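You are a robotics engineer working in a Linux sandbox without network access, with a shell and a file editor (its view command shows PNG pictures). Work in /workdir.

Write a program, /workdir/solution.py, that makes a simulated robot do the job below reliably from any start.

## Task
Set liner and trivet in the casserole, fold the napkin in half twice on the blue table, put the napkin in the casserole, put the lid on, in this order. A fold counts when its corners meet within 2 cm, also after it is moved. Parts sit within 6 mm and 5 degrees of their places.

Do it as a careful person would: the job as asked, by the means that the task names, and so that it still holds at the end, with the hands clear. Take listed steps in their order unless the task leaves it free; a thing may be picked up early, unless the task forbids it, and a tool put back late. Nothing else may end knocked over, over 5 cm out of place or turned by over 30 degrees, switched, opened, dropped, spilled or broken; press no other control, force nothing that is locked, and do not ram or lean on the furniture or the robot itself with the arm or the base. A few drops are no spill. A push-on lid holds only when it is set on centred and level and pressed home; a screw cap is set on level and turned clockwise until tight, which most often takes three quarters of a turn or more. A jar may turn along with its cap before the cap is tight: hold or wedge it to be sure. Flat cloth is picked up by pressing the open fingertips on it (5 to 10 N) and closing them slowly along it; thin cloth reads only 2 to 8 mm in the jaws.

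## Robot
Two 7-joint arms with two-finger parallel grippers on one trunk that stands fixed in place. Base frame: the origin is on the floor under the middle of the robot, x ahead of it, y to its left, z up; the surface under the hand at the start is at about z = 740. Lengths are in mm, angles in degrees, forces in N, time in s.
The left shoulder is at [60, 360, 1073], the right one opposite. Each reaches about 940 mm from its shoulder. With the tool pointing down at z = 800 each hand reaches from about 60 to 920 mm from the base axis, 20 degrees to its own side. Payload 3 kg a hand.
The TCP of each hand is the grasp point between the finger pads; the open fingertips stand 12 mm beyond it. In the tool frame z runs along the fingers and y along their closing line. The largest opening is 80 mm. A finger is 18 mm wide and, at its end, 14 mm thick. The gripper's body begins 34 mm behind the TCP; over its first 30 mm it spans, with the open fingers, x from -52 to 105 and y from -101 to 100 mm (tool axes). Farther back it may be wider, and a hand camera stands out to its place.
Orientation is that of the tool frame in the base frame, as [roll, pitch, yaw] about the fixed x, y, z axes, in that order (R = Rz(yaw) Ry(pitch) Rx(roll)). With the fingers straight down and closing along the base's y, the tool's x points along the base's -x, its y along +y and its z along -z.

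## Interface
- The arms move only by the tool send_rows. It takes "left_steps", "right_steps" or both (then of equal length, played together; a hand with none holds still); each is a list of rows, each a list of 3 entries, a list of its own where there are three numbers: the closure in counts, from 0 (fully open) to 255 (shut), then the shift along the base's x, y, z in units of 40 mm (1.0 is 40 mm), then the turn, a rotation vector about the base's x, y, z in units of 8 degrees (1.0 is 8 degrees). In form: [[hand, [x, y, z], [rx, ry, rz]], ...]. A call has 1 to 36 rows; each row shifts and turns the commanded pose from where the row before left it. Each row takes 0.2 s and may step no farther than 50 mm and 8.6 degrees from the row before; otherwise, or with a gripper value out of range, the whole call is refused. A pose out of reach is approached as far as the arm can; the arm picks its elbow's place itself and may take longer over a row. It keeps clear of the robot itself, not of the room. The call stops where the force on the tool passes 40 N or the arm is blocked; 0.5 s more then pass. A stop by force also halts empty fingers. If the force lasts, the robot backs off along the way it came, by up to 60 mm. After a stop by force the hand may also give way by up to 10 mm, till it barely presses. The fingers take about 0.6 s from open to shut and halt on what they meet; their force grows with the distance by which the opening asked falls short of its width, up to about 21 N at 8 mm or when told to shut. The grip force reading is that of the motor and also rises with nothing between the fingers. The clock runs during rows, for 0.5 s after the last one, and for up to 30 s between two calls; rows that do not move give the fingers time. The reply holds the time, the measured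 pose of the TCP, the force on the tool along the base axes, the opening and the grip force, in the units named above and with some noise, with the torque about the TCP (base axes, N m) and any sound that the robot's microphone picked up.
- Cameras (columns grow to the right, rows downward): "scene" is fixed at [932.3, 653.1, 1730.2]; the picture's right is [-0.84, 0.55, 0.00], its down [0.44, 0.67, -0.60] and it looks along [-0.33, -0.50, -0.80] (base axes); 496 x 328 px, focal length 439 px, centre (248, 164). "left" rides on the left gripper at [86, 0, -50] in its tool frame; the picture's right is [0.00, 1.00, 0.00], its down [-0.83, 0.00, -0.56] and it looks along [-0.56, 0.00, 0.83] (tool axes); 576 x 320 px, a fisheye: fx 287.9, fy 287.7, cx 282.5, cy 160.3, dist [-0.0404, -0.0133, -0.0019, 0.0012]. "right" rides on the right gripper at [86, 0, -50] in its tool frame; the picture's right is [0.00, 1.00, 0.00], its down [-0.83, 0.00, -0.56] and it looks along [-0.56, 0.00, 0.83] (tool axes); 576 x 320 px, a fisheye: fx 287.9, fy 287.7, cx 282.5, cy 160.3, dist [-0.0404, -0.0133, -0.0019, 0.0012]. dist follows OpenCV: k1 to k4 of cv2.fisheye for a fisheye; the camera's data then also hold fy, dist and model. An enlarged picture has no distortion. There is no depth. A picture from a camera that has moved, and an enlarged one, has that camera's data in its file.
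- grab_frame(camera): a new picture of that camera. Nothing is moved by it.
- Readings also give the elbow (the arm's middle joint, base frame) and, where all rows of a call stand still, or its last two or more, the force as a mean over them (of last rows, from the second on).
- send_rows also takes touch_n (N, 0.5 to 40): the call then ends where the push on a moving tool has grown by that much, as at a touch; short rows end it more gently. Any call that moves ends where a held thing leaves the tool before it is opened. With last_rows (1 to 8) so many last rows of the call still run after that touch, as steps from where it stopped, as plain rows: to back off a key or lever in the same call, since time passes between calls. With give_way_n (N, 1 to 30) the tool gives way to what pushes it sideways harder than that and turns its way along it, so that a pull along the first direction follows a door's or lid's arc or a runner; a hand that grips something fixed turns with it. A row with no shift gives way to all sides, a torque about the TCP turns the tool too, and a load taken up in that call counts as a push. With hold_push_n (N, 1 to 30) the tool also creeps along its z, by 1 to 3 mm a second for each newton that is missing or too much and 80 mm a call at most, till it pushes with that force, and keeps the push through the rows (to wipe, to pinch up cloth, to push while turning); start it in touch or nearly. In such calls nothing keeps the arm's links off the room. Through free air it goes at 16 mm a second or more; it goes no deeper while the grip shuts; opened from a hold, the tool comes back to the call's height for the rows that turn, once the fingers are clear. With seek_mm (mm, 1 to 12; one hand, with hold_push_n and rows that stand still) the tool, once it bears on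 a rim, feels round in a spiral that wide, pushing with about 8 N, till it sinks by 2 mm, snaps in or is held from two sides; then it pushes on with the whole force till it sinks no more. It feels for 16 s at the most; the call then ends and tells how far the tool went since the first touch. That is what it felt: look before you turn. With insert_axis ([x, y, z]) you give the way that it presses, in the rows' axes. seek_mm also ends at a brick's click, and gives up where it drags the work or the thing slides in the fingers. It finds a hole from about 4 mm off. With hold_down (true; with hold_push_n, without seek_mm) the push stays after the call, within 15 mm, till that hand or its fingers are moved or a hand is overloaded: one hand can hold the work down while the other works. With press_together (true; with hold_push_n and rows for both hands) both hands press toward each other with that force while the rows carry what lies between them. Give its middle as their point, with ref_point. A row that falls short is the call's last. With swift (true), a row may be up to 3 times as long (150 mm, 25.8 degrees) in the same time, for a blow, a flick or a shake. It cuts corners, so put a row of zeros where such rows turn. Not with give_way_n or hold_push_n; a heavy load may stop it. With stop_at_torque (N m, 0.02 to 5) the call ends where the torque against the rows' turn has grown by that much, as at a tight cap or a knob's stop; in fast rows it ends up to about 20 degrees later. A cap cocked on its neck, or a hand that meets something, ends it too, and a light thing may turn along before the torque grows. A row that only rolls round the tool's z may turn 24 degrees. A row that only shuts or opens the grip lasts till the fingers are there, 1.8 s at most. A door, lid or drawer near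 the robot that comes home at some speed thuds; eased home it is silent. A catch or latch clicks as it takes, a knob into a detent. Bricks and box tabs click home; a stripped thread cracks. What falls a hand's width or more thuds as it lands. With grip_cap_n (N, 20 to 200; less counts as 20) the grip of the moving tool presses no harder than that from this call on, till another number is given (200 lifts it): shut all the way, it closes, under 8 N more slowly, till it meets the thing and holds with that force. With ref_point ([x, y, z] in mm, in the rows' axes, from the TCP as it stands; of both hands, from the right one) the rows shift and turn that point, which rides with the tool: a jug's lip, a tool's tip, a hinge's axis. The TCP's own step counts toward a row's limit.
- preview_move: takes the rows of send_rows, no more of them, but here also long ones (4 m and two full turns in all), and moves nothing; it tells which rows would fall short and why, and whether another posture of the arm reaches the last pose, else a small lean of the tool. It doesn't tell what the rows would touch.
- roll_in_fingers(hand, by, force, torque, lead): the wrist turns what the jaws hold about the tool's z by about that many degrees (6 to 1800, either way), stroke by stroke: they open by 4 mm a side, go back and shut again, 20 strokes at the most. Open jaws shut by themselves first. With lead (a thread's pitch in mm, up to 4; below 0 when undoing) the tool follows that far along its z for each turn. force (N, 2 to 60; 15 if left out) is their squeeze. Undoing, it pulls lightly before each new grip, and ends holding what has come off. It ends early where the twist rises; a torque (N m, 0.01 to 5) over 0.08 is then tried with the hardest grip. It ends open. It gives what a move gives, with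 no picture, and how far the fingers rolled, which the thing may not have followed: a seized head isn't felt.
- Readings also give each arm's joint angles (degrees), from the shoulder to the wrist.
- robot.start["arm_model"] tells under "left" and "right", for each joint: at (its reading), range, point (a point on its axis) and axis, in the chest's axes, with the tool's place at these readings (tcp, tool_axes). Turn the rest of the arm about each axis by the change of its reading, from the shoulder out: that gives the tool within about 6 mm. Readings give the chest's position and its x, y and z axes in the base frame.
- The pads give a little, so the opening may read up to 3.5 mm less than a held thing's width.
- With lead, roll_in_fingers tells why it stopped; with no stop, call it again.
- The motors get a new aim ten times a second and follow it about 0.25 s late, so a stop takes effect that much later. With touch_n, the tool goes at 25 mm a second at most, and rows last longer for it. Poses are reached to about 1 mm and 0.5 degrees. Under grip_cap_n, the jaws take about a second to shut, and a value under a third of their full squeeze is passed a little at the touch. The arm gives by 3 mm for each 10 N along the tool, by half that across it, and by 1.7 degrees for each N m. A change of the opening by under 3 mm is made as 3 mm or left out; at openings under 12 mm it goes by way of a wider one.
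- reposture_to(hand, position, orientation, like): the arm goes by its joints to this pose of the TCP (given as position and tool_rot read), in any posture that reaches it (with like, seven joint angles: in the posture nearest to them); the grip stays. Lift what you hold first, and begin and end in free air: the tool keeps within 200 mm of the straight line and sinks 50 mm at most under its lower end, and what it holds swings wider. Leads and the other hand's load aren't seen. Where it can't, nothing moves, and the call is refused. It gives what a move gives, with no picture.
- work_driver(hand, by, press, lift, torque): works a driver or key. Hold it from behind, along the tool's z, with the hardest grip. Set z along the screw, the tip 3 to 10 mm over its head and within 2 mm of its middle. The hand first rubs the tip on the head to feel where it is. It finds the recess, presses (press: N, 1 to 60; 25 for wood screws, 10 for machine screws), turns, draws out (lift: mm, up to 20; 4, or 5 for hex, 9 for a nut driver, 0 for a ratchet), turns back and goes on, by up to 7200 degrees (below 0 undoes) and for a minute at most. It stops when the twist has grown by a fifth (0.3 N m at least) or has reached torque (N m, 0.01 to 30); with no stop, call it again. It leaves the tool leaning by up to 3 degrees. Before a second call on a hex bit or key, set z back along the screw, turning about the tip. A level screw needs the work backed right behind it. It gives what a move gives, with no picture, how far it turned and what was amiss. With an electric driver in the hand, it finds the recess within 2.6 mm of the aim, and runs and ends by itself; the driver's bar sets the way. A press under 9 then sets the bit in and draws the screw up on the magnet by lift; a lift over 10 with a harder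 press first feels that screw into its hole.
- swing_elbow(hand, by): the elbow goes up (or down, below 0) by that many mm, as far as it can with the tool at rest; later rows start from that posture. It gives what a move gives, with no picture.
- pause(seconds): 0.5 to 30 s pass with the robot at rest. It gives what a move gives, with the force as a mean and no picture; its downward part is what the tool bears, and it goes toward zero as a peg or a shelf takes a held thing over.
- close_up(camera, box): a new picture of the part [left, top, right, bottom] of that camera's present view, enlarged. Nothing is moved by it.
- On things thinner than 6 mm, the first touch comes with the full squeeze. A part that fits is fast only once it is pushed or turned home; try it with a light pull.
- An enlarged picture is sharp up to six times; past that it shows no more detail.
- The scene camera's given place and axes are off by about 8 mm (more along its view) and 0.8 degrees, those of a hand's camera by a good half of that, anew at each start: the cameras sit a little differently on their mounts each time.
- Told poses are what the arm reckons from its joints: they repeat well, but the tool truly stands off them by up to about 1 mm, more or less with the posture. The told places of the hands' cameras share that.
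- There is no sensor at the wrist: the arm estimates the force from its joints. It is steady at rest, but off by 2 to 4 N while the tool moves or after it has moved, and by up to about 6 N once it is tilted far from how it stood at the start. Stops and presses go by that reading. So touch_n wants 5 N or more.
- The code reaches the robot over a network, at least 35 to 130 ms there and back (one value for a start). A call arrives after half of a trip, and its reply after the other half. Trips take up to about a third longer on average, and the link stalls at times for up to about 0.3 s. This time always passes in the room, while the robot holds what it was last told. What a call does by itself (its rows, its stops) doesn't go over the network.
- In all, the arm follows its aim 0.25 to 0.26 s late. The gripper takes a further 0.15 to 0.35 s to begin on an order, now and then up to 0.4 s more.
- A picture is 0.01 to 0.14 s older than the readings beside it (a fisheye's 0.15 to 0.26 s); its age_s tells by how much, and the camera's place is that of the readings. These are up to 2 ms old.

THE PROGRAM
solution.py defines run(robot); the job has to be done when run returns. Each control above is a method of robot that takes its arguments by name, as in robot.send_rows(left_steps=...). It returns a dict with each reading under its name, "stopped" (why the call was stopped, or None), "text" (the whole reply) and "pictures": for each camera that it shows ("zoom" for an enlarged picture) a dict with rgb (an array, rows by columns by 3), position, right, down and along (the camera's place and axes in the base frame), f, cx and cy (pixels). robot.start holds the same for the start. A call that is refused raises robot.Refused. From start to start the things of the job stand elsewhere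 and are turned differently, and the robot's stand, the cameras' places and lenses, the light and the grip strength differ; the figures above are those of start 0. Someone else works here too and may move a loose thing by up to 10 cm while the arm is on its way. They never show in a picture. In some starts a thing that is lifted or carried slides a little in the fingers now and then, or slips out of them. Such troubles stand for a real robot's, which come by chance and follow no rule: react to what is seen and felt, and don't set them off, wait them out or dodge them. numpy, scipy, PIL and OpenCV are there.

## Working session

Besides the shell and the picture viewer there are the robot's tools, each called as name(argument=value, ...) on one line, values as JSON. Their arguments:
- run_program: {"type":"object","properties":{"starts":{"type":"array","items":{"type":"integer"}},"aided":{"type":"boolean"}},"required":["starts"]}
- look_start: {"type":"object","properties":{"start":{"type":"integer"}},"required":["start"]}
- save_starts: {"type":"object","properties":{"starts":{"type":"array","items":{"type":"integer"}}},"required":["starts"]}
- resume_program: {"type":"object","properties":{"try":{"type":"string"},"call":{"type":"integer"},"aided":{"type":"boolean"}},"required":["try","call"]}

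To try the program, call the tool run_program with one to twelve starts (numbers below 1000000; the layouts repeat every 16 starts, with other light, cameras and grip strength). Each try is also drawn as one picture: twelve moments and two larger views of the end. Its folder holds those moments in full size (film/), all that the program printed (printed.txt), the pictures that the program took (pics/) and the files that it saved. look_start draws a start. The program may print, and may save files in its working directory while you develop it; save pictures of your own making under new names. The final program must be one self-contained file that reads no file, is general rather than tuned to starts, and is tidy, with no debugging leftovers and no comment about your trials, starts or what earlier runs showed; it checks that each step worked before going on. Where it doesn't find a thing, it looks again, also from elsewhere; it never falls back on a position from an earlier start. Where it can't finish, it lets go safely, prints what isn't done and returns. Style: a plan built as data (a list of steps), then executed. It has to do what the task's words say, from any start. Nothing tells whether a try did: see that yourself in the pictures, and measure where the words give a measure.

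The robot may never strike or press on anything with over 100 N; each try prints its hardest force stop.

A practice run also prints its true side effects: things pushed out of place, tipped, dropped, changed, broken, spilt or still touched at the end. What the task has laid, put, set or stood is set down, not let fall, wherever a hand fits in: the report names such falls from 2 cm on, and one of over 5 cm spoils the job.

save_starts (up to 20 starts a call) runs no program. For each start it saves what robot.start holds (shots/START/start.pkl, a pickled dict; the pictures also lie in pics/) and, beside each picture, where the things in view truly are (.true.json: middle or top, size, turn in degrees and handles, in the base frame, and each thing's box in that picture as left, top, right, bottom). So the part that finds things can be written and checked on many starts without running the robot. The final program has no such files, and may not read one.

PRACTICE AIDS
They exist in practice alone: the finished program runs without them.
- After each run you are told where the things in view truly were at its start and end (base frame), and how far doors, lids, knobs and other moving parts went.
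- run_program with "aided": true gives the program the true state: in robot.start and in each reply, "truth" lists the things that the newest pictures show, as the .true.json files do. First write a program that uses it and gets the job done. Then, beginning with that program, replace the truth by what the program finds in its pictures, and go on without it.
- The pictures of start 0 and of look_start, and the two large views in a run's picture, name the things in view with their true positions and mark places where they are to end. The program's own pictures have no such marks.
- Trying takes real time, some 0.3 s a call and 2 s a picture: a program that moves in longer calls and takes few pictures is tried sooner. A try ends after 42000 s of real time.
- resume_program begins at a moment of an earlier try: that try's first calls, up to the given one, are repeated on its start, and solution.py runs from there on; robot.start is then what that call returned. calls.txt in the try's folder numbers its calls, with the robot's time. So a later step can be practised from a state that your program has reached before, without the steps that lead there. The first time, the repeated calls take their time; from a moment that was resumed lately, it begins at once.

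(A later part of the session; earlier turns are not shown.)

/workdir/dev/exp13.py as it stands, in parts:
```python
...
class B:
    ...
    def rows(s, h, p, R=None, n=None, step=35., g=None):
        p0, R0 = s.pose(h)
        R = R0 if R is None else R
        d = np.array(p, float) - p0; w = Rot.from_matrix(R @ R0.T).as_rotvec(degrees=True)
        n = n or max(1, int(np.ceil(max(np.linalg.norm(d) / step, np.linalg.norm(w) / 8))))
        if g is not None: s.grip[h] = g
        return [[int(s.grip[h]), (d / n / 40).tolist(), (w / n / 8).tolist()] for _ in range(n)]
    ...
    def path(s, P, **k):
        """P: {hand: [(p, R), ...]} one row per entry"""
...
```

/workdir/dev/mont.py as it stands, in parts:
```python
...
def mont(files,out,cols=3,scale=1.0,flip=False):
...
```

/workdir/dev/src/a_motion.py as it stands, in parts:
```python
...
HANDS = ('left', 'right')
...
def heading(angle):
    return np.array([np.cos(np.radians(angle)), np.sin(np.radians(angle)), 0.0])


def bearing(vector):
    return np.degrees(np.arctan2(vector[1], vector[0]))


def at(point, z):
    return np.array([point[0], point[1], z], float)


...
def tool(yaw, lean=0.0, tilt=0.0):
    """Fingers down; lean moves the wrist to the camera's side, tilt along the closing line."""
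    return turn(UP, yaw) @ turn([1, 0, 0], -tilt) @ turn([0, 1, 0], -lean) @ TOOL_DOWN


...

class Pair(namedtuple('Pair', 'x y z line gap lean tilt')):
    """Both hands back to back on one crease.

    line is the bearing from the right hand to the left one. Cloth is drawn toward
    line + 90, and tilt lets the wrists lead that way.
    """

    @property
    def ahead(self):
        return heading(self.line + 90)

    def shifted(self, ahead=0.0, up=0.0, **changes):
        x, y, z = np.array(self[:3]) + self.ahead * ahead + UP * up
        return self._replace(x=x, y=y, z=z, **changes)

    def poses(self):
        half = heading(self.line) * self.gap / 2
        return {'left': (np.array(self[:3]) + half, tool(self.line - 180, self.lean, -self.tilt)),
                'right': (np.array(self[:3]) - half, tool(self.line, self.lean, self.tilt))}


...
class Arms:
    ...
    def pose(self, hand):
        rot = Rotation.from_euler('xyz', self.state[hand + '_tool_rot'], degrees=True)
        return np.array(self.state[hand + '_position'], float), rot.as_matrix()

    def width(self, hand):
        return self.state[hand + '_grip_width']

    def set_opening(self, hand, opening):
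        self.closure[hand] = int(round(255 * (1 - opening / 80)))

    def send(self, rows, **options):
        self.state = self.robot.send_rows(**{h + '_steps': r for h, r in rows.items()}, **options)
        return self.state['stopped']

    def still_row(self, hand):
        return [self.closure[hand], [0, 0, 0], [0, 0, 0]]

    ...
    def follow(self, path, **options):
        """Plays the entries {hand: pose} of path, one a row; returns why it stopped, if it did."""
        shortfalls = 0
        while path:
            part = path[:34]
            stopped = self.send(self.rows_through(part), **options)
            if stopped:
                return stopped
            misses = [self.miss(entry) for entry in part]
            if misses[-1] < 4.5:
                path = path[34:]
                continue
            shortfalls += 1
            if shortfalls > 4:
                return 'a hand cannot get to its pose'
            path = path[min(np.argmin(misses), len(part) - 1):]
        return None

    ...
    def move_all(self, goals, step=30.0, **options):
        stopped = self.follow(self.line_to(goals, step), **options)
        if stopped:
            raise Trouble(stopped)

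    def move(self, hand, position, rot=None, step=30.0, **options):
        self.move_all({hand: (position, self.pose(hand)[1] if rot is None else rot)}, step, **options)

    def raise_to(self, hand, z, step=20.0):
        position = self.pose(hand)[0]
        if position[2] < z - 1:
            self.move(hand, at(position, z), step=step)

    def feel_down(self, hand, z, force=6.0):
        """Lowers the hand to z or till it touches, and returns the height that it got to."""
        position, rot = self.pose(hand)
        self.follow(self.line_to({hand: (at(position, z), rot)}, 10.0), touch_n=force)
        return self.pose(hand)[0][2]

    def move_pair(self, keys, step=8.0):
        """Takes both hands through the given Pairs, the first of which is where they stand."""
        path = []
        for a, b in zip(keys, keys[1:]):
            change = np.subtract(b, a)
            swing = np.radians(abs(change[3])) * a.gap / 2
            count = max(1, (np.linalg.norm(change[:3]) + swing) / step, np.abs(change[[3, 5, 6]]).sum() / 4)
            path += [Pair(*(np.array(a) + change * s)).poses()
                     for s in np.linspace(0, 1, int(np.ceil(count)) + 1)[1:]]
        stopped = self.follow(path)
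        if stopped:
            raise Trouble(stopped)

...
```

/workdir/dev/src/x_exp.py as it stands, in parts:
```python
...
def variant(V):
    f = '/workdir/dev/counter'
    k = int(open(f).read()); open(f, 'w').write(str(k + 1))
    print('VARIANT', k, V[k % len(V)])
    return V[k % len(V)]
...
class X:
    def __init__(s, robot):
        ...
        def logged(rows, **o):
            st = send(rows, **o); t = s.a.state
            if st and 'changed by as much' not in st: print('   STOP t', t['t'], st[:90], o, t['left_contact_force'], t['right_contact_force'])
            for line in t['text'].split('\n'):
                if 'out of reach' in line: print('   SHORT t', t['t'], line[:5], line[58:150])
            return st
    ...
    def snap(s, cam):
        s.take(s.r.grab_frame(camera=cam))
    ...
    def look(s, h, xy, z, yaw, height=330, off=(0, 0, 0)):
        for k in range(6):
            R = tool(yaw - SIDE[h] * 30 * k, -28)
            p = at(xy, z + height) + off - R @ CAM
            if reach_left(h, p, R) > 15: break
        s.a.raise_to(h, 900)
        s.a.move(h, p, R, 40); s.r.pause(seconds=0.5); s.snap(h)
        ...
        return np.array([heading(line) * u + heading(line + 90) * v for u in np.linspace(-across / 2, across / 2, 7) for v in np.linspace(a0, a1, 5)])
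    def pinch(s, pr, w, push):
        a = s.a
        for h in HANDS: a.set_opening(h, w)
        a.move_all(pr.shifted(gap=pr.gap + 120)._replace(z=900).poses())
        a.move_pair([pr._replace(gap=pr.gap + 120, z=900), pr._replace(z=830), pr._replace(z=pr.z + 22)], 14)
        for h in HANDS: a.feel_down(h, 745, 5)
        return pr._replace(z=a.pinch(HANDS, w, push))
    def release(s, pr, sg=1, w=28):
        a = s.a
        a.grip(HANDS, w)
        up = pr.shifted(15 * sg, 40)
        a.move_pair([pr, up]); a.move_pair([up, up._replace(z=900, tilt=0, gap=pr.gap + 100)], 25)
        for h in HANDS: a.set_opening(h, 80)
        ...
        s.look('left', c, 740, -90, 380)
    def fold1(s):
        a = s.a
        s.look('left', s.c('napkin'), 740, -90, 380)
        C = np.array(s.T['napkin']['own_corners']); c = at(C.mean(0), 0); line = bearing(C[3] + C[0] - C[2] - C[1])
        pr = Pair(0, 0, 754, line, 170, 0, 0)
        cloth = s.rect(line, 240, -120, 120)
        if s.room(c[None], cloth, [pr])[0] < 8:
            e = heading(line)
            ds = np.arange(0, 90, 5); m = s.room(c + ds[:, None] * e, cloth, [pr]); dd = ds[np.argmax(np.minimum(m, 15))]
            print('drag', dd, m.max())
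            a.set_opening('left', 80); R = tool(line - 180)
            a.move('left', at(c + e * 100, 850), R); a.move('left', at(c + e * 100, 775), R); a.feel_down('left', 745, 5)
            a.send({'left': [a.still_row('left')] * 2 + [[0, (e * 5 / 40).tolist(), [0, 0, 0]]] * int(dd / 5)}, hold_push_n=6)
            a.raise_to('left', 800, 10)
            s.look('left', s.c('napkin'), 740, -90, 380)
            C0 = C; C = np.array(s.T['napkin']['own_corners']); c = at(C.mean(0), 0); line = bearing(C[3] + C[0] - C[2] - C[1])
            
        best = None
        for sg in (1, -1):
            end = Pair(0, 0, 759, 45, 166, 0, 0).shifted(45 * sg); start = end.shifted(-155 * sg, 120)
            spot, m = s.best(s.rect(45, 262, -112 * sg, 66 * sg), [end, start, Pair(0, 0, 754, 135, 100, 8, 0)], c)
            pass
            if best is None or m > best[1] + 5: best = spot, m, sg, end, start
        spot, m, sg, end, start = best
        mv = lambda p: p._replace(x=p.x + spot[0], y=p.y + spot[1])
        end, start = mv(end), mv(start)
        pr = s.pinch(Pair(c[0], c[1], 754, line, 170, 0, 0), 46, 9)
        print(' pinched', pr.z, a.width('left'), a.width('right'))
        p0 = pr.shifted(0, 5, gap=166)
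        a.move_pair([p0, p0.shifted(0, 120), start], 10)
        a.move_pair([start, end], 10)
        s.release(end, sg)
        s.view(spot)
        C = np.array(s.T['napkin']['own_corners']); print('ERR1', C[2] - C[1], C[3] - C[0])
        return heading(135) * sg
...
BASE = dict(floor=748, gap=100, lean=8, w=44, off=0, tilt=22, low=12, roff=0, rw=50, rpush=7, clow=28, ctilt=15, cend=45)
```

run_program(starts=[8,9,12,14,24,25,28,30], aided=true)

```text
start 8: the program ran to its end; ended at 110 s after 57 calls; force stops 0; side effects: none; picture: runs/021_start8/film.png
truly, at the start (base frame, mm): casserole middle [494.0, -245.0, 768.0], turned -91.0 degrees; steel liner middle [493.0, -565.0, 767.0], turned -121.0 degrees; steel trivet middle [643.0, 386.0, 750.0], turned 94.0 degrees; napkin middle [482.0, 34.0, 741.0], its own corners [[349.0, 157.0, 741.0], [363.0, -101.0, 742.0], [615.0, -90.0, 743.0], [607.0, 168.0, 742.0]], 100% lying open; blue table top [700.0, -100.0, 740.0], turned -90.0 degrees; casserole top [494.0, -245.0, 756.0], turned -91.0 degrees; casserole lid middle [822.0, 41.0, 763.0], turned 1.0 degrees
truly, at the end (base frame, mm): casserole middle [494.0, -245.0, 768.0], turned -91.0 degrees; steel liner middle [493.0, -565.0, 767.0], turned -121.0 degrees; steel trivet middle [643.0, 386.0, 750.0], turned 94.0 degrees; napkin middle [521.0, 90.0, 743.0], its own corners [[575.0, 20.0, 742.0], [571.0, 25.0, 741.0], [566.0, 21.0, 741.0], [574.0, 19.0, 746.0]], 27% lying open; blue table top [700.0, -100.0, 740.0], turned -90.0 degrees; casserole top [494.0, -245.0, 756.0], turned -91.0 degrees; casserole lid middle [822.0, 41.0, 763.0], turned 1.0 degrees
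VARIANT 4 {'mode': 'hem', 'a': 30, 'rw': 44, 'rpush': 10, 'clow': 18, 'ctilt': 0}
drag 55 20.94146666859973
 pinched 753.5 1.9 1.9
ERR1 [ 3. -5.  2.] [ 3. -4.  2.]
real 204 60.2
   SHORT t 66.6 left  row 5 (row 5: the arm would meet the other arm; short by 10.0 mm and 0.0 degrees)
   SHORT t 67.3 left  row 1 (row 1: the arm would meet the other arm; short by 9.0 mm and 0.0 degrees)
   SHORT t 68.1 left  row 1 (row 1: the arm would meet the other arm; short by 8.0 mm and 0.0 degrees)
   SHORT t 68.8 left  row 1 (row 1: the arm would meet the other arm; short by 8.0 mm and 0.0 degrees)
 gathered [14. 15. 16. 14.] 2.2 3.2 754.95
 hang    w2.2/3.1 spread 29 al [  1   5  11 -17] lat [-1 -4  1  4] z [10 11 13 19] top 140 open 0.06
 laid    w2.2/3.1 spread 11 al [-3  1  6 -4] lat [ 0 -4  1  2] z [2 1 1 6] top 25 open 0.24
 free    w80.1/79.7 spread 10 al [-4  1  5 -3] lat [ 1 -4  1  2] z [2 1 1 6] top 14 open 0.27
real 398 103.4
 square 128 128 apex from release 12
   STOP t 110.2 stopped in row 5 (left hand): the arm was blocked (arm near the other arm); the commanded  {} [-0.6, -0.7, -0.3] [0.5, 0.6, -0.2]
   SHORT t 110.2 left  row 5 (row 5: the arm would meet the other arm; short by 10.0 mm and 0.0 degrees)
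   SHORT t 110.2 right  row 5 (row 5: the arm would meet the other arm; short by 10.0 mm and 0.0 degrees)
['  File "solution.py", line 452, in run', '  File "solution.py", line 410, in stow'] TROUBLE stopped in row 5 (left hand): the arm was blocked (arm near the other arm); the commanded pose is now the measured one

start 9: the program ran to its end; ended at 153 s after 82 calls; force stops 0; side effects: none; picture: runs/021_start9/film.png
truly, at the start (base frame, mm): casserole middle [550.0, -176.0, 768.0], turned 177.0 degrees; steel liner middle [523.0, -487.0, 767.0], turned -179.0 degrees; steel trivet middle [671.0, 473.0, 750.0], turned 165.0 degrees; napkin middle [570.0, 138.0, 741.0], its own corners [[434.0, 258.0, 741.0], [455.0, 0.0, 743.0], [706.0, 17.0, 743.0], [692.0, 275.0, 742.0]], 100% lying open; blue table top [750.0, 0.0, 740.0], turned -90.0 degrees; casserole top [550.0, -176.0, 756.0], turned 177.0 degrees; casserole lid middle [912.0, -101.0, 763.0], turned 67.0 degrees
truly, at the end (base frame, mm): casserole middle [550.0, -176.0, 768.0], turned 177.0 degrees; steel liner middle [523.0, -487.0, 767.0], turned -179.0 degrees; steel trivet middle [671.0, 473.0, 750.0], turned 165.0 degrees; napkin middle [548.0, -176.0, 755.0], its own corners [[583.0, -247.0, 751.0], [594.0, -242.0, 749.0], [591.0, -242.0, 749.0], [587.0, -247.0, 751.0]], 23% lying open; blue table top [750.0, 0.0, 740.0], turned -90.0 degrees; casserole top [550.0, -176.0, 756.0], turned 177.0 degrees; casserole lid middle [912.0, -101.0, 763.0], turned 67.0 degrees
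VARIANT 7 {'mode': 'hem', 'a': 30, 'rw': 44, 'rpush': 13, 'clow': 18, 'ctilt': 0}
drag 20 54.843788831774646
 pinched 753.6 1.9 1.9
ERR1 [ 4. -4.  2.] [ 3. -3.  2.]
real 186 58.5
   SHORT t 65.3 left  row 5 (row 5: the arm would meet the other arm; short by 10.0 mm and 0.0 degrees)
 gathered [16. 17. 19. 16.] 2.4 2.7 755.15
 hang    w2.4/2.7 spread 32 al [ -4   9  13 -19] lat [-1 -4  1  4] z [10  9 12 15] top 141 open 0.06
 laid    w2.4/2.7 spread 12 al [-4  1  7 -4] lat [-1 -3  3  1] z [2 1 1 5] top 25 open 0.25
 free    w79.9/79.4 spread 12 al [-4  1  7 -4] lat [-1 -3  3  0] z [1 1 1 5] top 17 open 0.26
real 383 101.9
 square 132 127 apex from release 12
   STOP t 117.2 stopped in row 6 (right hand): the held thing left the tool; the commanded pose is now the {'hold_push_n': 13} [-0.3, 1.5, 2.8] [-0.8, -1.2, 0.4]
 regrip  w3.8/2.4 spread 16 al [ 5 -8 -2  5] lat [ 2 -5  1  2] z [3 1 1 4] top 27 open 0.21
   moved [17. -2. -2. 16.] 756.7
 hang    w3.8/2.4 spread 78 al [ 13 -14  -9  10] lat [ 24 -14 -34  24] z [132  99  87 135] top 165 open 0.13
   SHORT t 134.4 left  row 26 (row 26: the arm would meet the other arm; short by 4.0 mm and 0.0 degrees)
   SHORT t 135.2 left  row 1 (row 1: the arm would meet the other arm; short by 4.0 mm and 0.0 degrees)
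 laid    w3.8/2.4 spread 20 al [ 8 -8 -5  5] lat [ 5 -6 -4  4] z [16  9  9 16] top 43 open 0.20
   SHORT t 138.1 left  row 1 (row 1: the arm would meet the other arm; short by 6.0 mm and 0.0 degrees)
   SHORT t 138.8 left  row 1 (row 1: the arm would meet the other arm; short by 6.0 mm and 0.0 degrees)
   SHORT t 139.6 left  row 1 (row 1: the arm would meet the other arm; short by 5.0 mm and 0.0 degrees)
   SHORT t 140.4 left  row 1 (row 1: the arm would meet the other arm; short by 5.0 mm and 0.0 degrees)
 in      w79.9/79.4 spread 12 al [ 5 -4 -1  1] lat [ 4 -4 -3  3] z [11  9  9 11] top 38 open 0.23
  centre off -2
real 557 152.2

start 12: the program ran to its end; ended at 123 s after 53 calls; force stops 0; side effects: none; picture: runs/021_start12/film.png
truly, at the start (base frame, mm): casserole middle [582.0, -53.0, 768.0], turned -93.0 degrees; steel liner middle [595.0, -346.0, 767.0], turned -103.0 degrees; steel trivet middle [665.0, 528.0, 750.0], turned 135.0 degrees; napkin middle [494.0, 243.0, 741.0], its own corners [[365.0, 370.0, 741.0], [371.0, 112.0, 742.0], [623.0, 115.0, 743.0], [623.0, 373.0, 742.0]], 100% lying open; blue table top [700.0, 100.0, 740.0], turned -90.0 degrees; casserole top [582.0, -53.0, 756.0], turned -93.0 degrees; casserole lid middle [894.0, 166.0, 763.0], turned 124.0 degrees
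truly, at the end (base frame, mm): casserole middle [582.0, -53.0, 768.0], turned -93.0 degrees; steel liner middle [595.0, -346.0, 767.0], turned -103.0 degrees; steel trivet middle [665.0, 528.0, 750.0], turned 135.0 degrees; napkin middle [515.0, 252.0, 744.0], its own corners [[567.0, 179.0, 744.0], [567.0, 187.0, 742.0], [549.0, 177.0, 741.0], [557.0, 173.0, 745.0]], 27% lying open; blue table top [700.0, 100.0, 740.0], turned -90.0 degrees; casserole top [582.0, -53.0, 756.0], turned -93.0 degrees; casserole lid middle [894.0, 166.0, 763.0], turned 124.0 degrees
VARIANT 3 {'mode': 'hem', 'a': 30, 'rw': 44, 'rpush': 13, 'clow': 18, 'ctilt': 0}
drag 30 38.473365502300226
 pinched 753.55 1.7 1.7
ERR1 [ 4. -3.  2.] [ 3. -3.  1.]
real 231 65.5
 gathered [18. 15. 16. 29.] 2.2 2.2 754.85
 hang    w2.2/2.2 spread 23 al [ -4   2  12 -10] lat [-2 -8  5  6] z [ 7  6 14 20] top 142 open 0.08
 laid    w2.2/2.2 spread 21 al [-7 -6 11  2] lat [-1 -9  4  7] z [4 2 1 5] top 26 open 0.25
 free    w79.8/79.8 spread 21 al [-7 -6 10  2] lat [-1 -9  4  6] z [4 2 1 5] top 26 open 0.27
real 461 116.4
 square 133 124 apex from release 14
   STOP t 123.3 stopped in row 4 (left hand): the arm was blocked (arm near the other arm); the commanded  {} [-0.3, 0.8, 0.1] [0.5, 0.0, 0.3]
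['  File "solution.py", line 452, in run', '  File "solution.py", line 410, in stow'] TROUBLE stopped in row 4 (left hand): the arm was blocked (arm near the other arm); the commanded pose is now the measured one

start 14: the program ran to its end; ended at 120 s after 54 calls; force stops 0; side effects: none; picture: runs/021_start14/film.png
truly, at the start (base frame, mm): casserole middle [563.0, -42.0, 768.0], turned -86.0 degrees; steel liner middle [593.0, -367.0, 767.0], turned 60.0 degrees; steel trivet middle [511.0, 587.0, 750.0], turned 79.0 degrees; napkin middle [545.0, 233.0, 741.0], its own corners [[408.0, 352.0, 741.0], [431.0, 94.0, 742.0], [682.0, 113.0, 743.0], [666.0, 371.0, 742.0]], 100% lying open; blue table top [750.0, 100.0, 740.0], turned -90.0 degrees; casserole top [563.0, -42.0, 756.0], turned -86.0 degrees; casserole lid middle [882.0, 107.0, 763.0], turned -92.0 degrees
truly, at the end (base frame, mm): casserole middle [563.0, -42.0, 768.0], turned -86.0 degrees; steel liner middle [593.0, -367.0, 767.0], turned 60.0 degrees; steel trivet middle [511.0, 587.0, 750.0], turned 79.0 degrees; napkin middle [538.0, 260.0, 743.0], its own corners [[597.0, 195.0, 745.0], [593.0, 191.0, 743.0], [575.0, 185.0, 741.0], [587.0, 189.0, 746.0]], 26% lying open; blue table top [750.0, 100.0, 740.0], turned -90.0 degrees; casserole top [563.0, -42.0, 756.0], turned -86.0 degrees; casserole lid middle [882.0, 107.0, 763.0], turned -92.0 degrees
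VARIANT 2 {'mode': 'hem', 'a': 34, 'rw': 54, 'rpush': 10, 'clow': 18, 'ctilt': 0}
drag 55 27.771668700409805
 pinched 753.0999999999999 1.7 1.9
ERR1 [-8.  1.  3.] [-1. -8.  1.]
real 195 63.3
 gathered [17. 13. 16. 23.] 2.4 2.4 754.5999999999999
 hang    w2.4/2.0 spread 29 al [ -2  -1  15 -12] lat [-9 -2  8  4] z [ 4  3 13 20] top 142 open 0.08
 laid    w2.4/2.0 spread 25 al [-8 -5 11  2] lat [-7 -2  8  2] z [5 3 1 6] top 29 open 0.24
 free    w79.7/80.1 spread 24 al [-8 -5 12  1] lat [-6 -2  7  1] z [5 3 1 6] top 26 open 0.26
real 419 112.3
 square 134 121 apex from release 18
   SHORT t 119.3 left  row 3 (row 3: the arm would meet the other arm; short by 8.0 mm and 0.0 degrees)
   STOP t 120.0 stopped in row 1 (left hand): the arm was blocked (arm near the other arm); the commanded  {} [-0.4, 0.5, 0.7] [1.4, 0.5, -0.5]
['  File "solution.py", line 452, in run', '  File "solution.py", line 410, in stow'] TROUBLE stopped in row 1 (left hand): the arm was blocked (arm near the other arm); the commanded pose is now the measured one

start 24: the program ran to its end; ended at 167 s after 77 calls; force stops 0; side effects: none; picture: runs/021_start24/film.png
truly, at the start (base frame, mm): casserole middle [494.0, -245.0, 768.0], turned -91.0 degrees; steel liner middle [493.0, -565.0, 767.0], turned -121.0 degrees; steel trivet middle [643.0, 386.0, 750.0], turned 94.0 degrees; napkin middle [482.0, 34.0, 741.0], its own corners [[349.0, 157.0, 741.0], [363.0, -101.0, 742.0], [615.0, -90.0, 743.0], [607.0, 168.0, 742.0]], 100% lying open; blue table top [700.0, -100.0, 740.0], turned -90.0 degrees; casserole top [494.0, -245.0, 756.0], turned -91.0 degrees; casserole lid middle [822.0, 41.0, 763.0], turned 1.0 degrees
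truly, at the end (base frame, mm): casserole middle [494.0, -245.0, 768.0], turned -91.0 degrees; steel liner middle [493.0, -565.0, 767.0], turned -121.0 degrees; steel trivet middle [643.0, 386.0, 750.0], turned 94.0 degrees; napkin middle [484.0, -247.0, 752.0], its own corners [[531.0, -318.0, 749.0], [517.0, -331.0, 752.0], [498.0, -330.0, 749.0], [515.0, -323.0, 754.0]], 27% lying open; blue table top [700.0, -100.0, 740.0], turned -90.0 degrees; casserole top [494.0, -245.0, 756.0], turned -91.0 degrees; casserole lid middle [822.0, 41.0, 763.0], turned 1.0 degrees
VARIANT 1 {'mode': 'crease', 'a': 6, 'rw': 40, 'rpush': 8, 'clow': 28, 'ctilt': 15}
drag 55 20.94146666859973
 pinched 753.45 1.8 2.0
ERR1 [-15.   2.   3.] [ -2. -12.   2.]
real 198 61.4
   SHORT t 68.0 left  row 5 (row 5: the arm would meet the other arm; short by 10.0 mm and 0.0 degrees)
 gathered [18. 18. 17. 19.] 2.5 8.8 755.15
 hang    w2.5/3.0 spread 25 al [ 4 -1  5 -8] lat [-9  1  3  4] z [11 13 21 29] top 146 open 0.08
 laid    w2.5/3.0 spread 23 al [-8 -5  9  4] lat [-9  1  5  2] z [1 3 1 7] top 30 open 0.24
 free    w79.5/80.0 spread 23 al [-8 -5  9  4] lat [-9  1  6  2] z [1 3 1 7] top 20 open 0.27
real 411 110.1
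 square 140 124 apex from release 23
 regrip  w2.2/7.2 spread 24 al [-8 -5  8  5] lat [-10   3   7   0] z [1 3 1 6] top 29 open 0.24
   moved [18. 18. 17. 19.] 755.9000000000001
 hang    w2.2/3.8 spread 31 al [ -4   6  10 -13] lat [-13   6   9  -1] z [81 85 99 98] top 206 open 0.06
 laid    w2.2/3.8 spread 36 al [-13  -4  16   1] lat [-12   5  10  -2] z [ 9 11  9 14] top 56 open 0.22
 in      w80.0/80.0 spread 35 al [-13  -3  15   1] lat [-12   5  10  -2] z [ 9 12  9 14] top 29 open 0.27
  centre off 9
real 650 165.9

start 25: the program ran to its end; ended at 166 s after 78 calls; force stops 0; side effects: none; picture: runs/021_start25/film.png
truly, at the start (base frame, mm): casserole middle [550.0, -176.0, 768.0], turned 177.0 degrees; steel liner middle [523.0, -487.0, 767.0], turned -179.0 degrees; steel trivet middle [671.0, 474.0, 750.0], turned 165.0 degrees; napkin middle [570.0, 138.0, 741.0], its own corners [[434.0, 258.0, 741.0], [455.0, 0.0, 743.0], [706.0, 17.0, 743.0], [692.0, 275.0, 742.0]], 100% lying open; blue table top [750.0, 0.0, 740.0], turned -90.0 degrees; casserole top [550.0, -176.0, 756.0], turned 177.0 degrees; casserole lid middle [912.0, -101.0, 763.0], turned 67.0 degrees
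truly, at the end (base frame, mm): casserole middle [550.0, -176.0, 768.0], turned 177.0 degrees; steel liner middle [523.0, -487.0, 767.0], turned -179.0 degrees; steel trivet middle [671.0, 474.0, 750.0], turned 165.0 degrees; napkin middle [551.0, -178.0, 754.0], its own corners [[594.0, -248.0, 750.0], [592.0, -244.0, 749.0], [556.0, -244.0, 749.0], [594.0, -249.0, 751.0]], 23% lying open; blue table top [750.0, 0.0, 740.0], turned -90.0 degrees; casserole top [550.0, -176.0, 756.0], turned 177.0 degrees; casserole lid middle [912.0, -101.0, 763.0], turned 67.0 degrees
VARIANT 6 {'mode': 'hem', 'a': 34, 'rw': 54, 'rpush': 10, 'clow': 18, 'ctilt': 0}
drag 20 54.843788831774646
 pinched 753.35 1.8 1.8
ERR1 [ 4. -5.  2.] [ 3. -4.  2.]
real 209 63.4
 gathered [14. 18. 18. 15.] 2.5 3.2 754.55
   SHORT t 87.2 left  row 1 (row 1: the arm would meet the other arm; short by 7.0 mm and 0.0 degrees)
 hang    w2.5/3.2 spread 26 al [  2   6   9 -16] lat [-2 -3  0  4] z [10  9 11 17] top 141 open 0.06
 laid    w2.5/3.2 spread  8 al [-2  0  3 -2] lat [ 1 -4  1  2] z [2 1 1 6] top 26 open 0.24
 free    w80.0/80.0 spread  9 al [-2  0  4 -2] lat [ 1 -4  1  2] z [2 1 1 7] top 14 open 0.26
real 437 112.4
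 square 128 127 apex from release 13
 regrip  w5.9/5.7 spread  6 al [-1  0  1 -1] lat [ 0 -4  1  2] z [2 1 0 3] top 30 open 0.17
   moved [27. 25. 23. 26.] 755.5
 hang    w5.9/5.6 spread  5 al [-2  1  2 -2] lat [ 0 -2  1  1] z [129 128 127 130] top 165 open 0.08
   SHORT t 151.1 left  row 24 (row 24: the arm would meet the other arm; short by 5.0 mm and 0.0 degrees)
 laid    w5.9/5.6 spread  6 al [-1  1  3 -2] lat [ 1 -3  1  2] z [14 13 11 15] top 50 open 0.16
 in      w80.0/80.0 spread 38 al [-10  -7  27 -10] lat [-1 -5  7  0] z [10  9  9 11] top 35 open 0.23
  centre off 2
real 675 164.8

start 28: the program ran to its end; ended at 165 s after 77 calls; force stops 0; side effects: none; picture: runs/021_start28/film.png
truly, at the start (base frame, mm): casserole middle [582.0, -53.0, 768.0], turned -93.0 degrees; steel liner middle [595.0, -346.0, 767.0], turned -103.0 degrees; steel trivet middle [665.0, 528.0, 750.0], turned 135.0 degrees; napkin middle [494.0, 243.0, 741.0], its own corners [[365.0, 370.0, 741.0], [371.0, 111.0, 742.0], [623.0, 115.0, 743.0], [623.0, 373.0, 742.0]], 100% lying open; blue table top [700.0, 100.0, 740.0], turned -90.0 degrees; casserole top [582.0, -53.0, 756.0], turned -93.0 degrees; casserole lid middle [894.0, 166.0, 763.0], turned 124.0 degrees
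truly, at the end (base frame, mm): casserole middle [582.0, -53.0, 768.0], turned -93.0 degrees; steel liner middle [595.0, -346.0, 767.0], turned -103.0 degrees; steel trivet middle [665.0, 528.0, 750.0], turned 135.0 degrees; napkin middle [599.0, -56.0, 758.0], its own corners [[643.0, -78.0, 749.0], [588.0, -39.0, 749.0], [603.0, -157.0, 749.0], [599.0, -125.0, 759.0]], 22% lying open; blue table top [700.0, 100.0, 740.0], turned -90.0 degrees; casserole top [582.0, -53.0, 756.0], turned -93.0 degrees; casserole lid middle [894.0, 166.0, 763.0], turned 124.0 degrees
VARIANT 0 {'mode': 'hem', 'a': 30, 'rw': 44, 'rpush': 10, 'clow': 18, 'ctilt': 0}
drag 30 38.47726930476483
 pinched 753.0 1.8 8.8
ERR1 [ 12. -49.   0.] [ 1. -8.  1.]
real 189 61.0
   SHORT t 69.5 right  row 5 (row 5: the arm would meet the other arm; short by 10.0 mm and 0.0 degrees)
 gathered [13.  6. 12. 16.] 2.1 1.9 754.35
 hang    w1.9/1.9 spread 113 al [-16  43   2 -29] lat [-28 -53  50  31] z [ 1  1  1 26] top 141 open 0.16
 laid    w1.9/1.9 spread 112 al [-18  22 -13  10] lat [-20 -59  47  32] z [32  1  1  9] top 39 open 0.27
 free    w80.0/80.0 spread 112 al [-18  23 -14   9] lat [-20 -59  47  32] z [30  1  1  7] top 35 open 0.28
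real 399 109.9
 square 130 158 apex from release 18
 regrip  w3.4/2.5 spread 116 al [-27  21  -8  14] lat [-32 -57  56  32] z [30  0  5  2] top 30 open 0.23
   moved [ 1. 11. 20. 18.] 755.5999999999999
 hang    w3.4/2.5 spread 105 al [-20   5   3  12] lat [-38 -38  51  25] z [116  66 121 143] top 167 open 0.19
 laid    w3.4/2.5 spread 119 al [-27  37 -11   2] lat [-29 -53  56  26] z [ 9  9 10 18] top 42 open 0.19
 in      w79.6/80.0 spread 119 al [-26  38 -13   1] lat [-31 -52  56  27] z [ 9  9  9 19] top 43 open 0.22
  centre off 17
real 647 163.6

start 30: the program ran to its end; ended at 165 s after 76 calls; force stops 0; side effects: none; picture: runs/021_start30/film.png
truly, at the start (base frame, mm): casserole middle [563.0, -42.0, 768.0], turned -86.0 degrees; steel liner middle [593.0, -367.0, 767.0], turned 60.0 degrees; steel trivet middle [511.0, 587.0, 750.0], turned 79.0 degrees; napkin middle [545.0, 233.0, 741.0], its own corners [[408.0, 352.0, 741.0], [431.0, 94.0, 742.0], [682.0, 113.0, 743.0], [666.0, 371.0, 742.0]], 100% lying open; blue table top [750.0, 100.0, 740.0], turned -90.0 degrees; casserole top [563.0, -42.0, 756.0], turned -86.0 degrees; casserole lid middle [882.0, 107.0, 763.0], turned -92.0 degrees
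truly, at the end (base frame, mm): casserole middle [563.0, -42.0, 768.0], turned -86.0 degrees; steel liner middle [593.0, -367.0, 767.0], turned 60.0 degrees; steel trivet middle [511.0, 587.0, 750.0], turned 79.0 degrees; napkin middle [560.0, -41.0, 752.0], its own corners [[612.0, -107.0, 750.0], [610.0, -115.0, 749.0], [609.0, -116.0, 749.0], [594.0, -116.0, 753.0]], 26% lying open; blue table top [750.0, 100.0, 740.0], turned -90.0 degrees; casserole top [563.0, -42.0, 756.0], turned -86.0 degrees; casserole lid middle [882.0, 107.0, 763.0], turned -92.0 degrees
VARIANT 5 {'mode': 'crease', 'a': 6, 'rw': 40, 'rpush': 8, 'clow': 28, 'ctilt': 15}
drag 55 27.771668700409805
 pinched 753.4000000000001 1.7 1.7
ERR1 [ 2. -3.  2.] [ 2. -5.  2.]
real 204 62.7
 gathered [14. 16. 16. 13.] 2.2 3.9 754.95
 hang    w2.2/3.9 spread 30 al [  3   5  11 -19] lat [-2 -3  0  5] z [10 10 12 17] top 141 open 0.06
 laid    w2.2/3.9 spread  9 al [-2  0  4 -3] lat [-1 -3  2  2] z [2 1 1 6] top 25 open 0.25
 free    w79.8/80.1 spread  8 al [-2  0  4 -2] lat [-1 -3  2  1] z [2 1 1 6] top 16 open 0.27
real 442 112.0
 square 130 128 apex from release 13
 regrip  w2.5/2.8 spread 16 al [-5 -4  1  8] lat [-4 -2  3  4] z [2 1 1 6] top 21 open 0.23
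   moved [ 5.  3.  4. 17.] 755.95
 hang    w2.5/2.8 spread 24 al [ 2  3  4 -9] lat [-7  1  2  4] z [66 65 65 84] top 198 open 0.06
 laid    w2.5/2.8 spread 21 al [-4 -4 -3 11] lat [-8  0  2  6] z [10  9  9 14] top 49 open 0.22
 in      w80.1/79.8 spread 20 al [-3 -4 -3 11] lat [-8  0  2  6] z [10  9  9 13] top 37 open 0.26
  centre off 3
real 644 163.6
```

```bash
cd /workdir; for s in 12 25 9; do ls runs/021_start$s/pics/*.png | xargs -n1 basename | tr '\n' ' '; echo; done; python3 - <<'EOF'
import glob,sys
sys.path.insert(0,'dev'); from mont import mont
a=sorted(glob.glob('runs/021_start12/pics/*.png')); b=sorted(glob.glob('runs/021_start25/pics/*.png'))
mont(a[5:11]+b[-9:],'dev/m.png',3,1.0,True)
EOF
```

```text
000_left.png 000_right.png 000_scene.png 001_scene.png 006_left.png 017_left.png 039_left.png 050_left.png 051_right.png 054_left.png 057_left.png 066_left.png 067_left.png 
000_left.png 000_right.png 000_scene.png 001_scene.png 006_left.png 017_left.png 039_left.png 050_left.png 051_right.png 055_left.png 058_left.png 067_left.png 068_left.png 078_left.png 079_right.png 081_left.png 082_right.png 087_left.png 088_right.png 098_right.png 099_right.png 
000_left.png 000_right.png 000_scene.png 001_scene.png 006_left.png 017_left.png 039_left.png 051_left.png 052_right.png 055_left.png 058_left.png 067_left.png 068_left.png 078_left.png 079_right.png 081_left.png 082_right.png 088_left.png 089_right.png 103_right.png 104_right.png 
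```

View /workdir/dev/m.png

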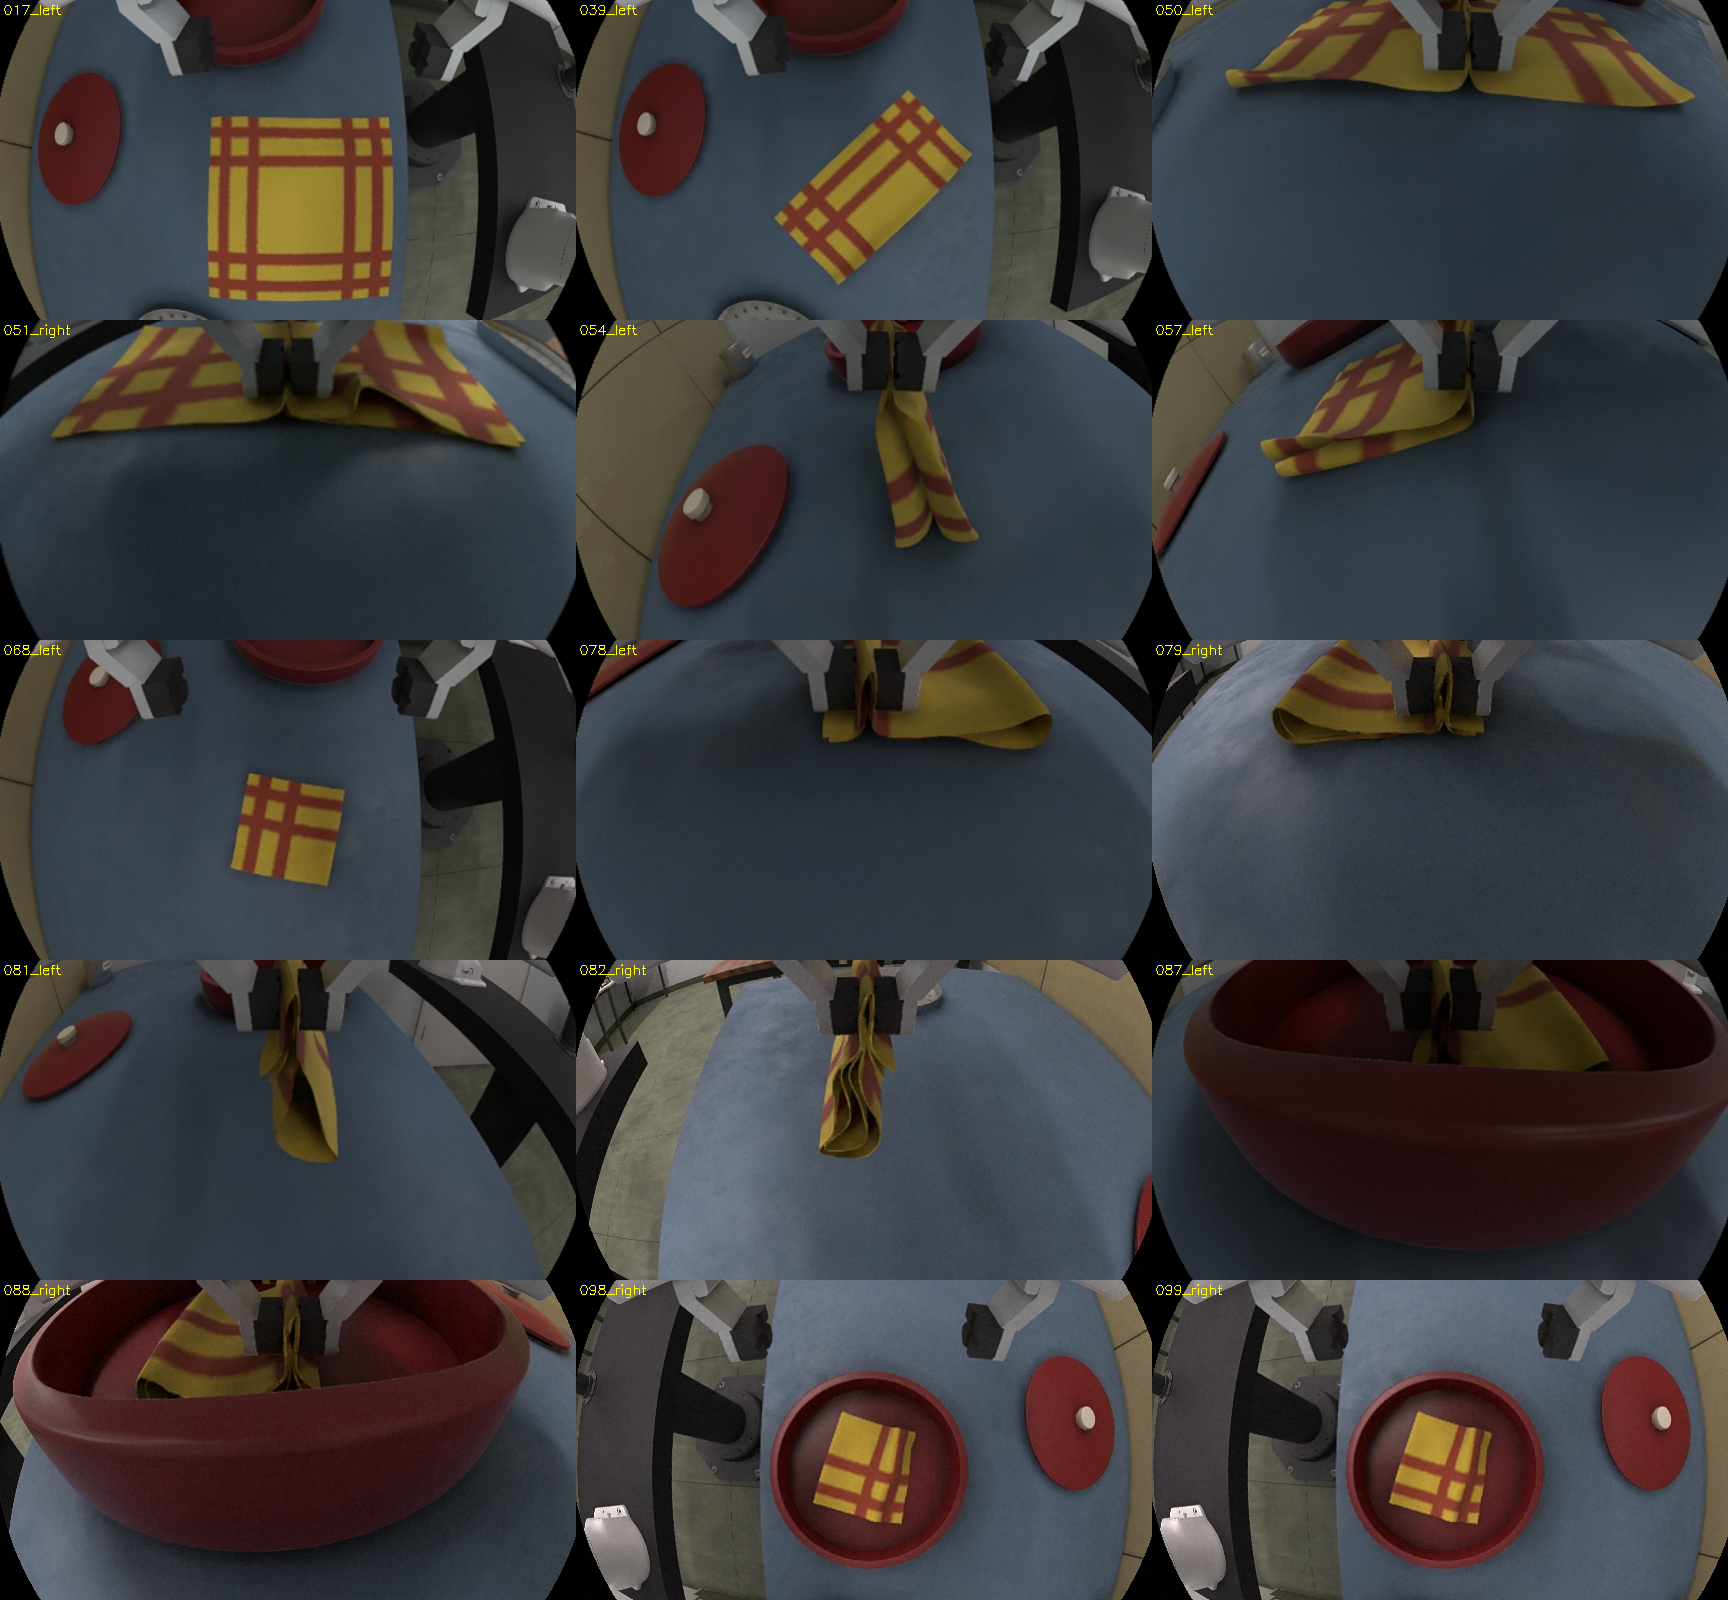

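```bash
cd /workdir/dev/src; python3 - <<'EOF'
s=open('a_motion.py').read()
s=s.replace("""class Pair(namedtuple('Pair', 'x y z line gap lean tilt')):""","""class Pair(namedtuple('Pair', 'x y z line gap lean tilt skew', defaults=[0, 0, 0])):""")
s=s.replace("tool(self.line - 180, self.lean, -self.tilt)","tool(self.line - 180, self.lean + self.skew, -self.tilt)").replace("tool(self.line, self.lean, self.tilt)","tool(self.line, self.lean - self.skew, self.tilt)")
s=s.replace("change[[3, 5, 6]]","change[[3, 5, 6, 7]]")
s=s.replace("""            if stopped:
                return stopped
            misses""","""            if stopped and 'other arm' not in stopped:
                return stopped
            misses""").replace("shortfalls > 4","shortfalls > 6")
open('a_motion.py','w').write(s)
s=open('x_exp.py').read()
a=s.index("    def pinch(s, pr"); b=s.index("    def release(")
s=s[:a]+'''    def over(s, pr, w):
        a = s.a
        for h in HANDS: a.set_opening(h, w)
        far = pr._replace(gap=max(pr.gap, 210), z=880)
        a.move_all(far.poses())
        a.move_pair([far, pr._replace(gap=max(pr.gap, 150), z=835)], 15)
        a.move_pair([pr._replace(gap=max(pr.gap, 150), z=835), pr._replace(z=800), pr._replace(z=pr.z + 16)], 6)
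    def jaws(s, ws, push, hs=HANDS, creep=False):
        a = s.a; rows = {h: [] for h in hs}
        for i, w in enumerate(ws):
            for h in hs:
                a.set_opening(h, w); r = a.still_row(h)
                if creep: r[2] = [0, 0, 0.01 * (-1) ** i]
                rows[h].append(r)
        a.send(rows, hold_push_n=push)
    def squeeze(s, w, push, step=4, creep=False):
        a = s.a
        for h in HANDS: a.feel_down(h, 745, 5)
        s.jaws([w] * 3, push)
        s.jaws([*np.arange(w - step, 12 if not creep else 0, -step), 0, 0, 0] + [0] * 3 * creep, push, creep=creep)
        return np.mean([a.pose(h)[0][2] for h in HANDS])
    def unload(s):
        s.a.send({h: [[s.a.closure[h], [0, 0, 0.1], [0, 0, 0]]] * 2 for h in HANDS})
    def pinch(s, pr, w, push, step=4, creep=False):
        s.over(pr, w); z = s.squeeze(w, push, step, creep); s.unload()
        return pr._replace(z=z)
    def slide(s, h, p, yaw, d):
        a = s.a; a.set_opening(h, 30); R = tool(yaw)
        a.move(h, at(p, 850), R); a.move(h, at(p, 770), R); a.feel_down(h, 745, 5)
        n = int(np.ceil(np.linalg.norm(d) / 5))
        a.send({h: [a.still_row(h)] * 2 + [[a.closure[h], (d / n / 40).tolist(), [0, 0, 0]]] * n}, hold_push_n=6)
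        a.raise_to(h, 800, 10); a.set_opening(h, 80)
    def C(s): return np.array(s.T['napkin']['own_corners'])
'''+s[b:]
s=s.replace("""        best = None
        for sg in (1, -1):""","""        sides = lambda C: np.linalg.norm(C - np.roll(C, 1, 0), axis=1).round()
        print(' sides', sides(C), end=' ')
        u = heading(line - 90); s.slide('left', C[2] - u * 45 + heading(line) * 28, line - 180, u * v['pull'])
        s.look('left', s.c('napkin'), 740, -90, 380); C0 = C; C = s.C(); c = at(C.mean(0), 0); line = bearing(C[3] + C[0] - C[2] - C[1])
        print('->', sides(C), 'moved', ((C - C0) @ u).round(), 'top', s.T['napkin']['top_z'] - 740)
        best = None
        for sg in (1,):""")
s=s.replace("def fold1(s):","def fold1(s, v):")
s=s.replace("end = Pair(0, 0, 759, 45, 166, 0, 0).shifted(45 * sg);","end = Pair(0, 0, 759 + 7 * (v['tilt1'] > 0), 45, 166, 0, v['tilt1']).shifted(45 * sg);")
s=s.replace("""Pair(c[0], c[1], 754, line, 170, 0, 0), 46, 9)
        print(' pinched', pr.z, a.width('left'), a.width('right'))""","""Pair(c[0], c[1], 754, line, 170, 0, 0), v['w1'], 9, v['step1'])
        s.snap('left'); s.snap('right'); print(' pinched', a.width('left'), a.width('right'), ((s.C() - C) @ heading(line - 90)).round(), end=' ')""")
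s=s.replace("print('ERR1', C[2] - C[1], C[3] - C[0])","print('ERR1 al', (np.array([C[2] - C[1], C[3] - C[0]]) @ heading(135)).round(), 'lat', (np.array([C[2] - C[1], C[3] - C[0]]) @ heading(45)).round())")
s=s.replace("if st and 'changed by as much' not in st:","if st and 'changed by as much' not in st and 'other arm' not in st:").replace("if 'out of reach' in line:","if 'out of reach' in line and 'other arm' not in line:")
s=s.replace("st[:90], o, t['left_contact_force'], t['right_contact_force'])","st[:70], o)")
open('x_exp.py','w').write(s)
EOF
cat > x_run.py <<'EOF'
def run(robot):
    x = X(robot); a = x.a
    v = dict(BASE, **variant([dict(k=k, pull=(12, 20)[k % 2], tilt1=(0, 20, 20)[k % 3], w1=(46, 56)[k // 2 % 2], step1=(4, 8)[k // 6]) for k in range(12)]))
    x.snap('scene')
    try:
        a.move('right', np.array([450, -300, 1000.]), tool(90), 40)
        x.fold1(v)
        P = [(w, push, st, sk) for sk in (0, 8) for w in (44, 56) for push, st in ((6, 4), (10, 4), (10, 3.2), (10, 11))]
        rng = np.random.default_rng(v['k']); first = True
        for i in rng.permutation(16)[:6]:
            w, push, st, sk = P[i]
            C = x.C(); e = at(C[3] + C[0] - C[2] - C[1], 0); e /= np.linalg.norm(e); line = bearing(e) + 90
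            c = at(C.mean(0), 0) + heading(line) * (64 + sk / 2)
            pr = Pair(c[0], c[1], 755, line, 100 - sk / 2, 8, 0, sk)
            if first: x.over(pr, w)
            else:
                for h in HANDS: a.set_opening(h, w)
                a.move_all(pr._replace(z=772).poses(), 4)
            first = False
            z = x.squeeze(w, push, st, st == 3.2); x.snap('left'); x.snap('right'); C2 = x.C(); ws = a.width('left'), a.width('right')
            x.jaws([*np.arange(14, w + 3, 4)], push)
            x.unload(); a.move_all(pr._replace(z=780).poses(), 6); x.snap('right'); C3 = x.C()
            sgn = np.array([-1, 1, 1, -1])
            print('P', P[i], ws, 'g', ((C2 - C) @ e * sgn).round().astype(int), 'res', ((C3 - C) @ e * sgn).round().astype(int), 'top', int(x.T['napkin']['top_z'] - 740))
    except Trouble as e:
        import traceback; print(traceback.format_exc().split('\n')[1:7:3], 'TROUBLE', e)
EOF
cat a_motion.py x_exp.py x_run.py > /workdir/solution.py; echo 0 > ../counter; python3 -c "import runpy; runpy.run_path('/workdir/solution.py')"
```

```text
(no output)
```

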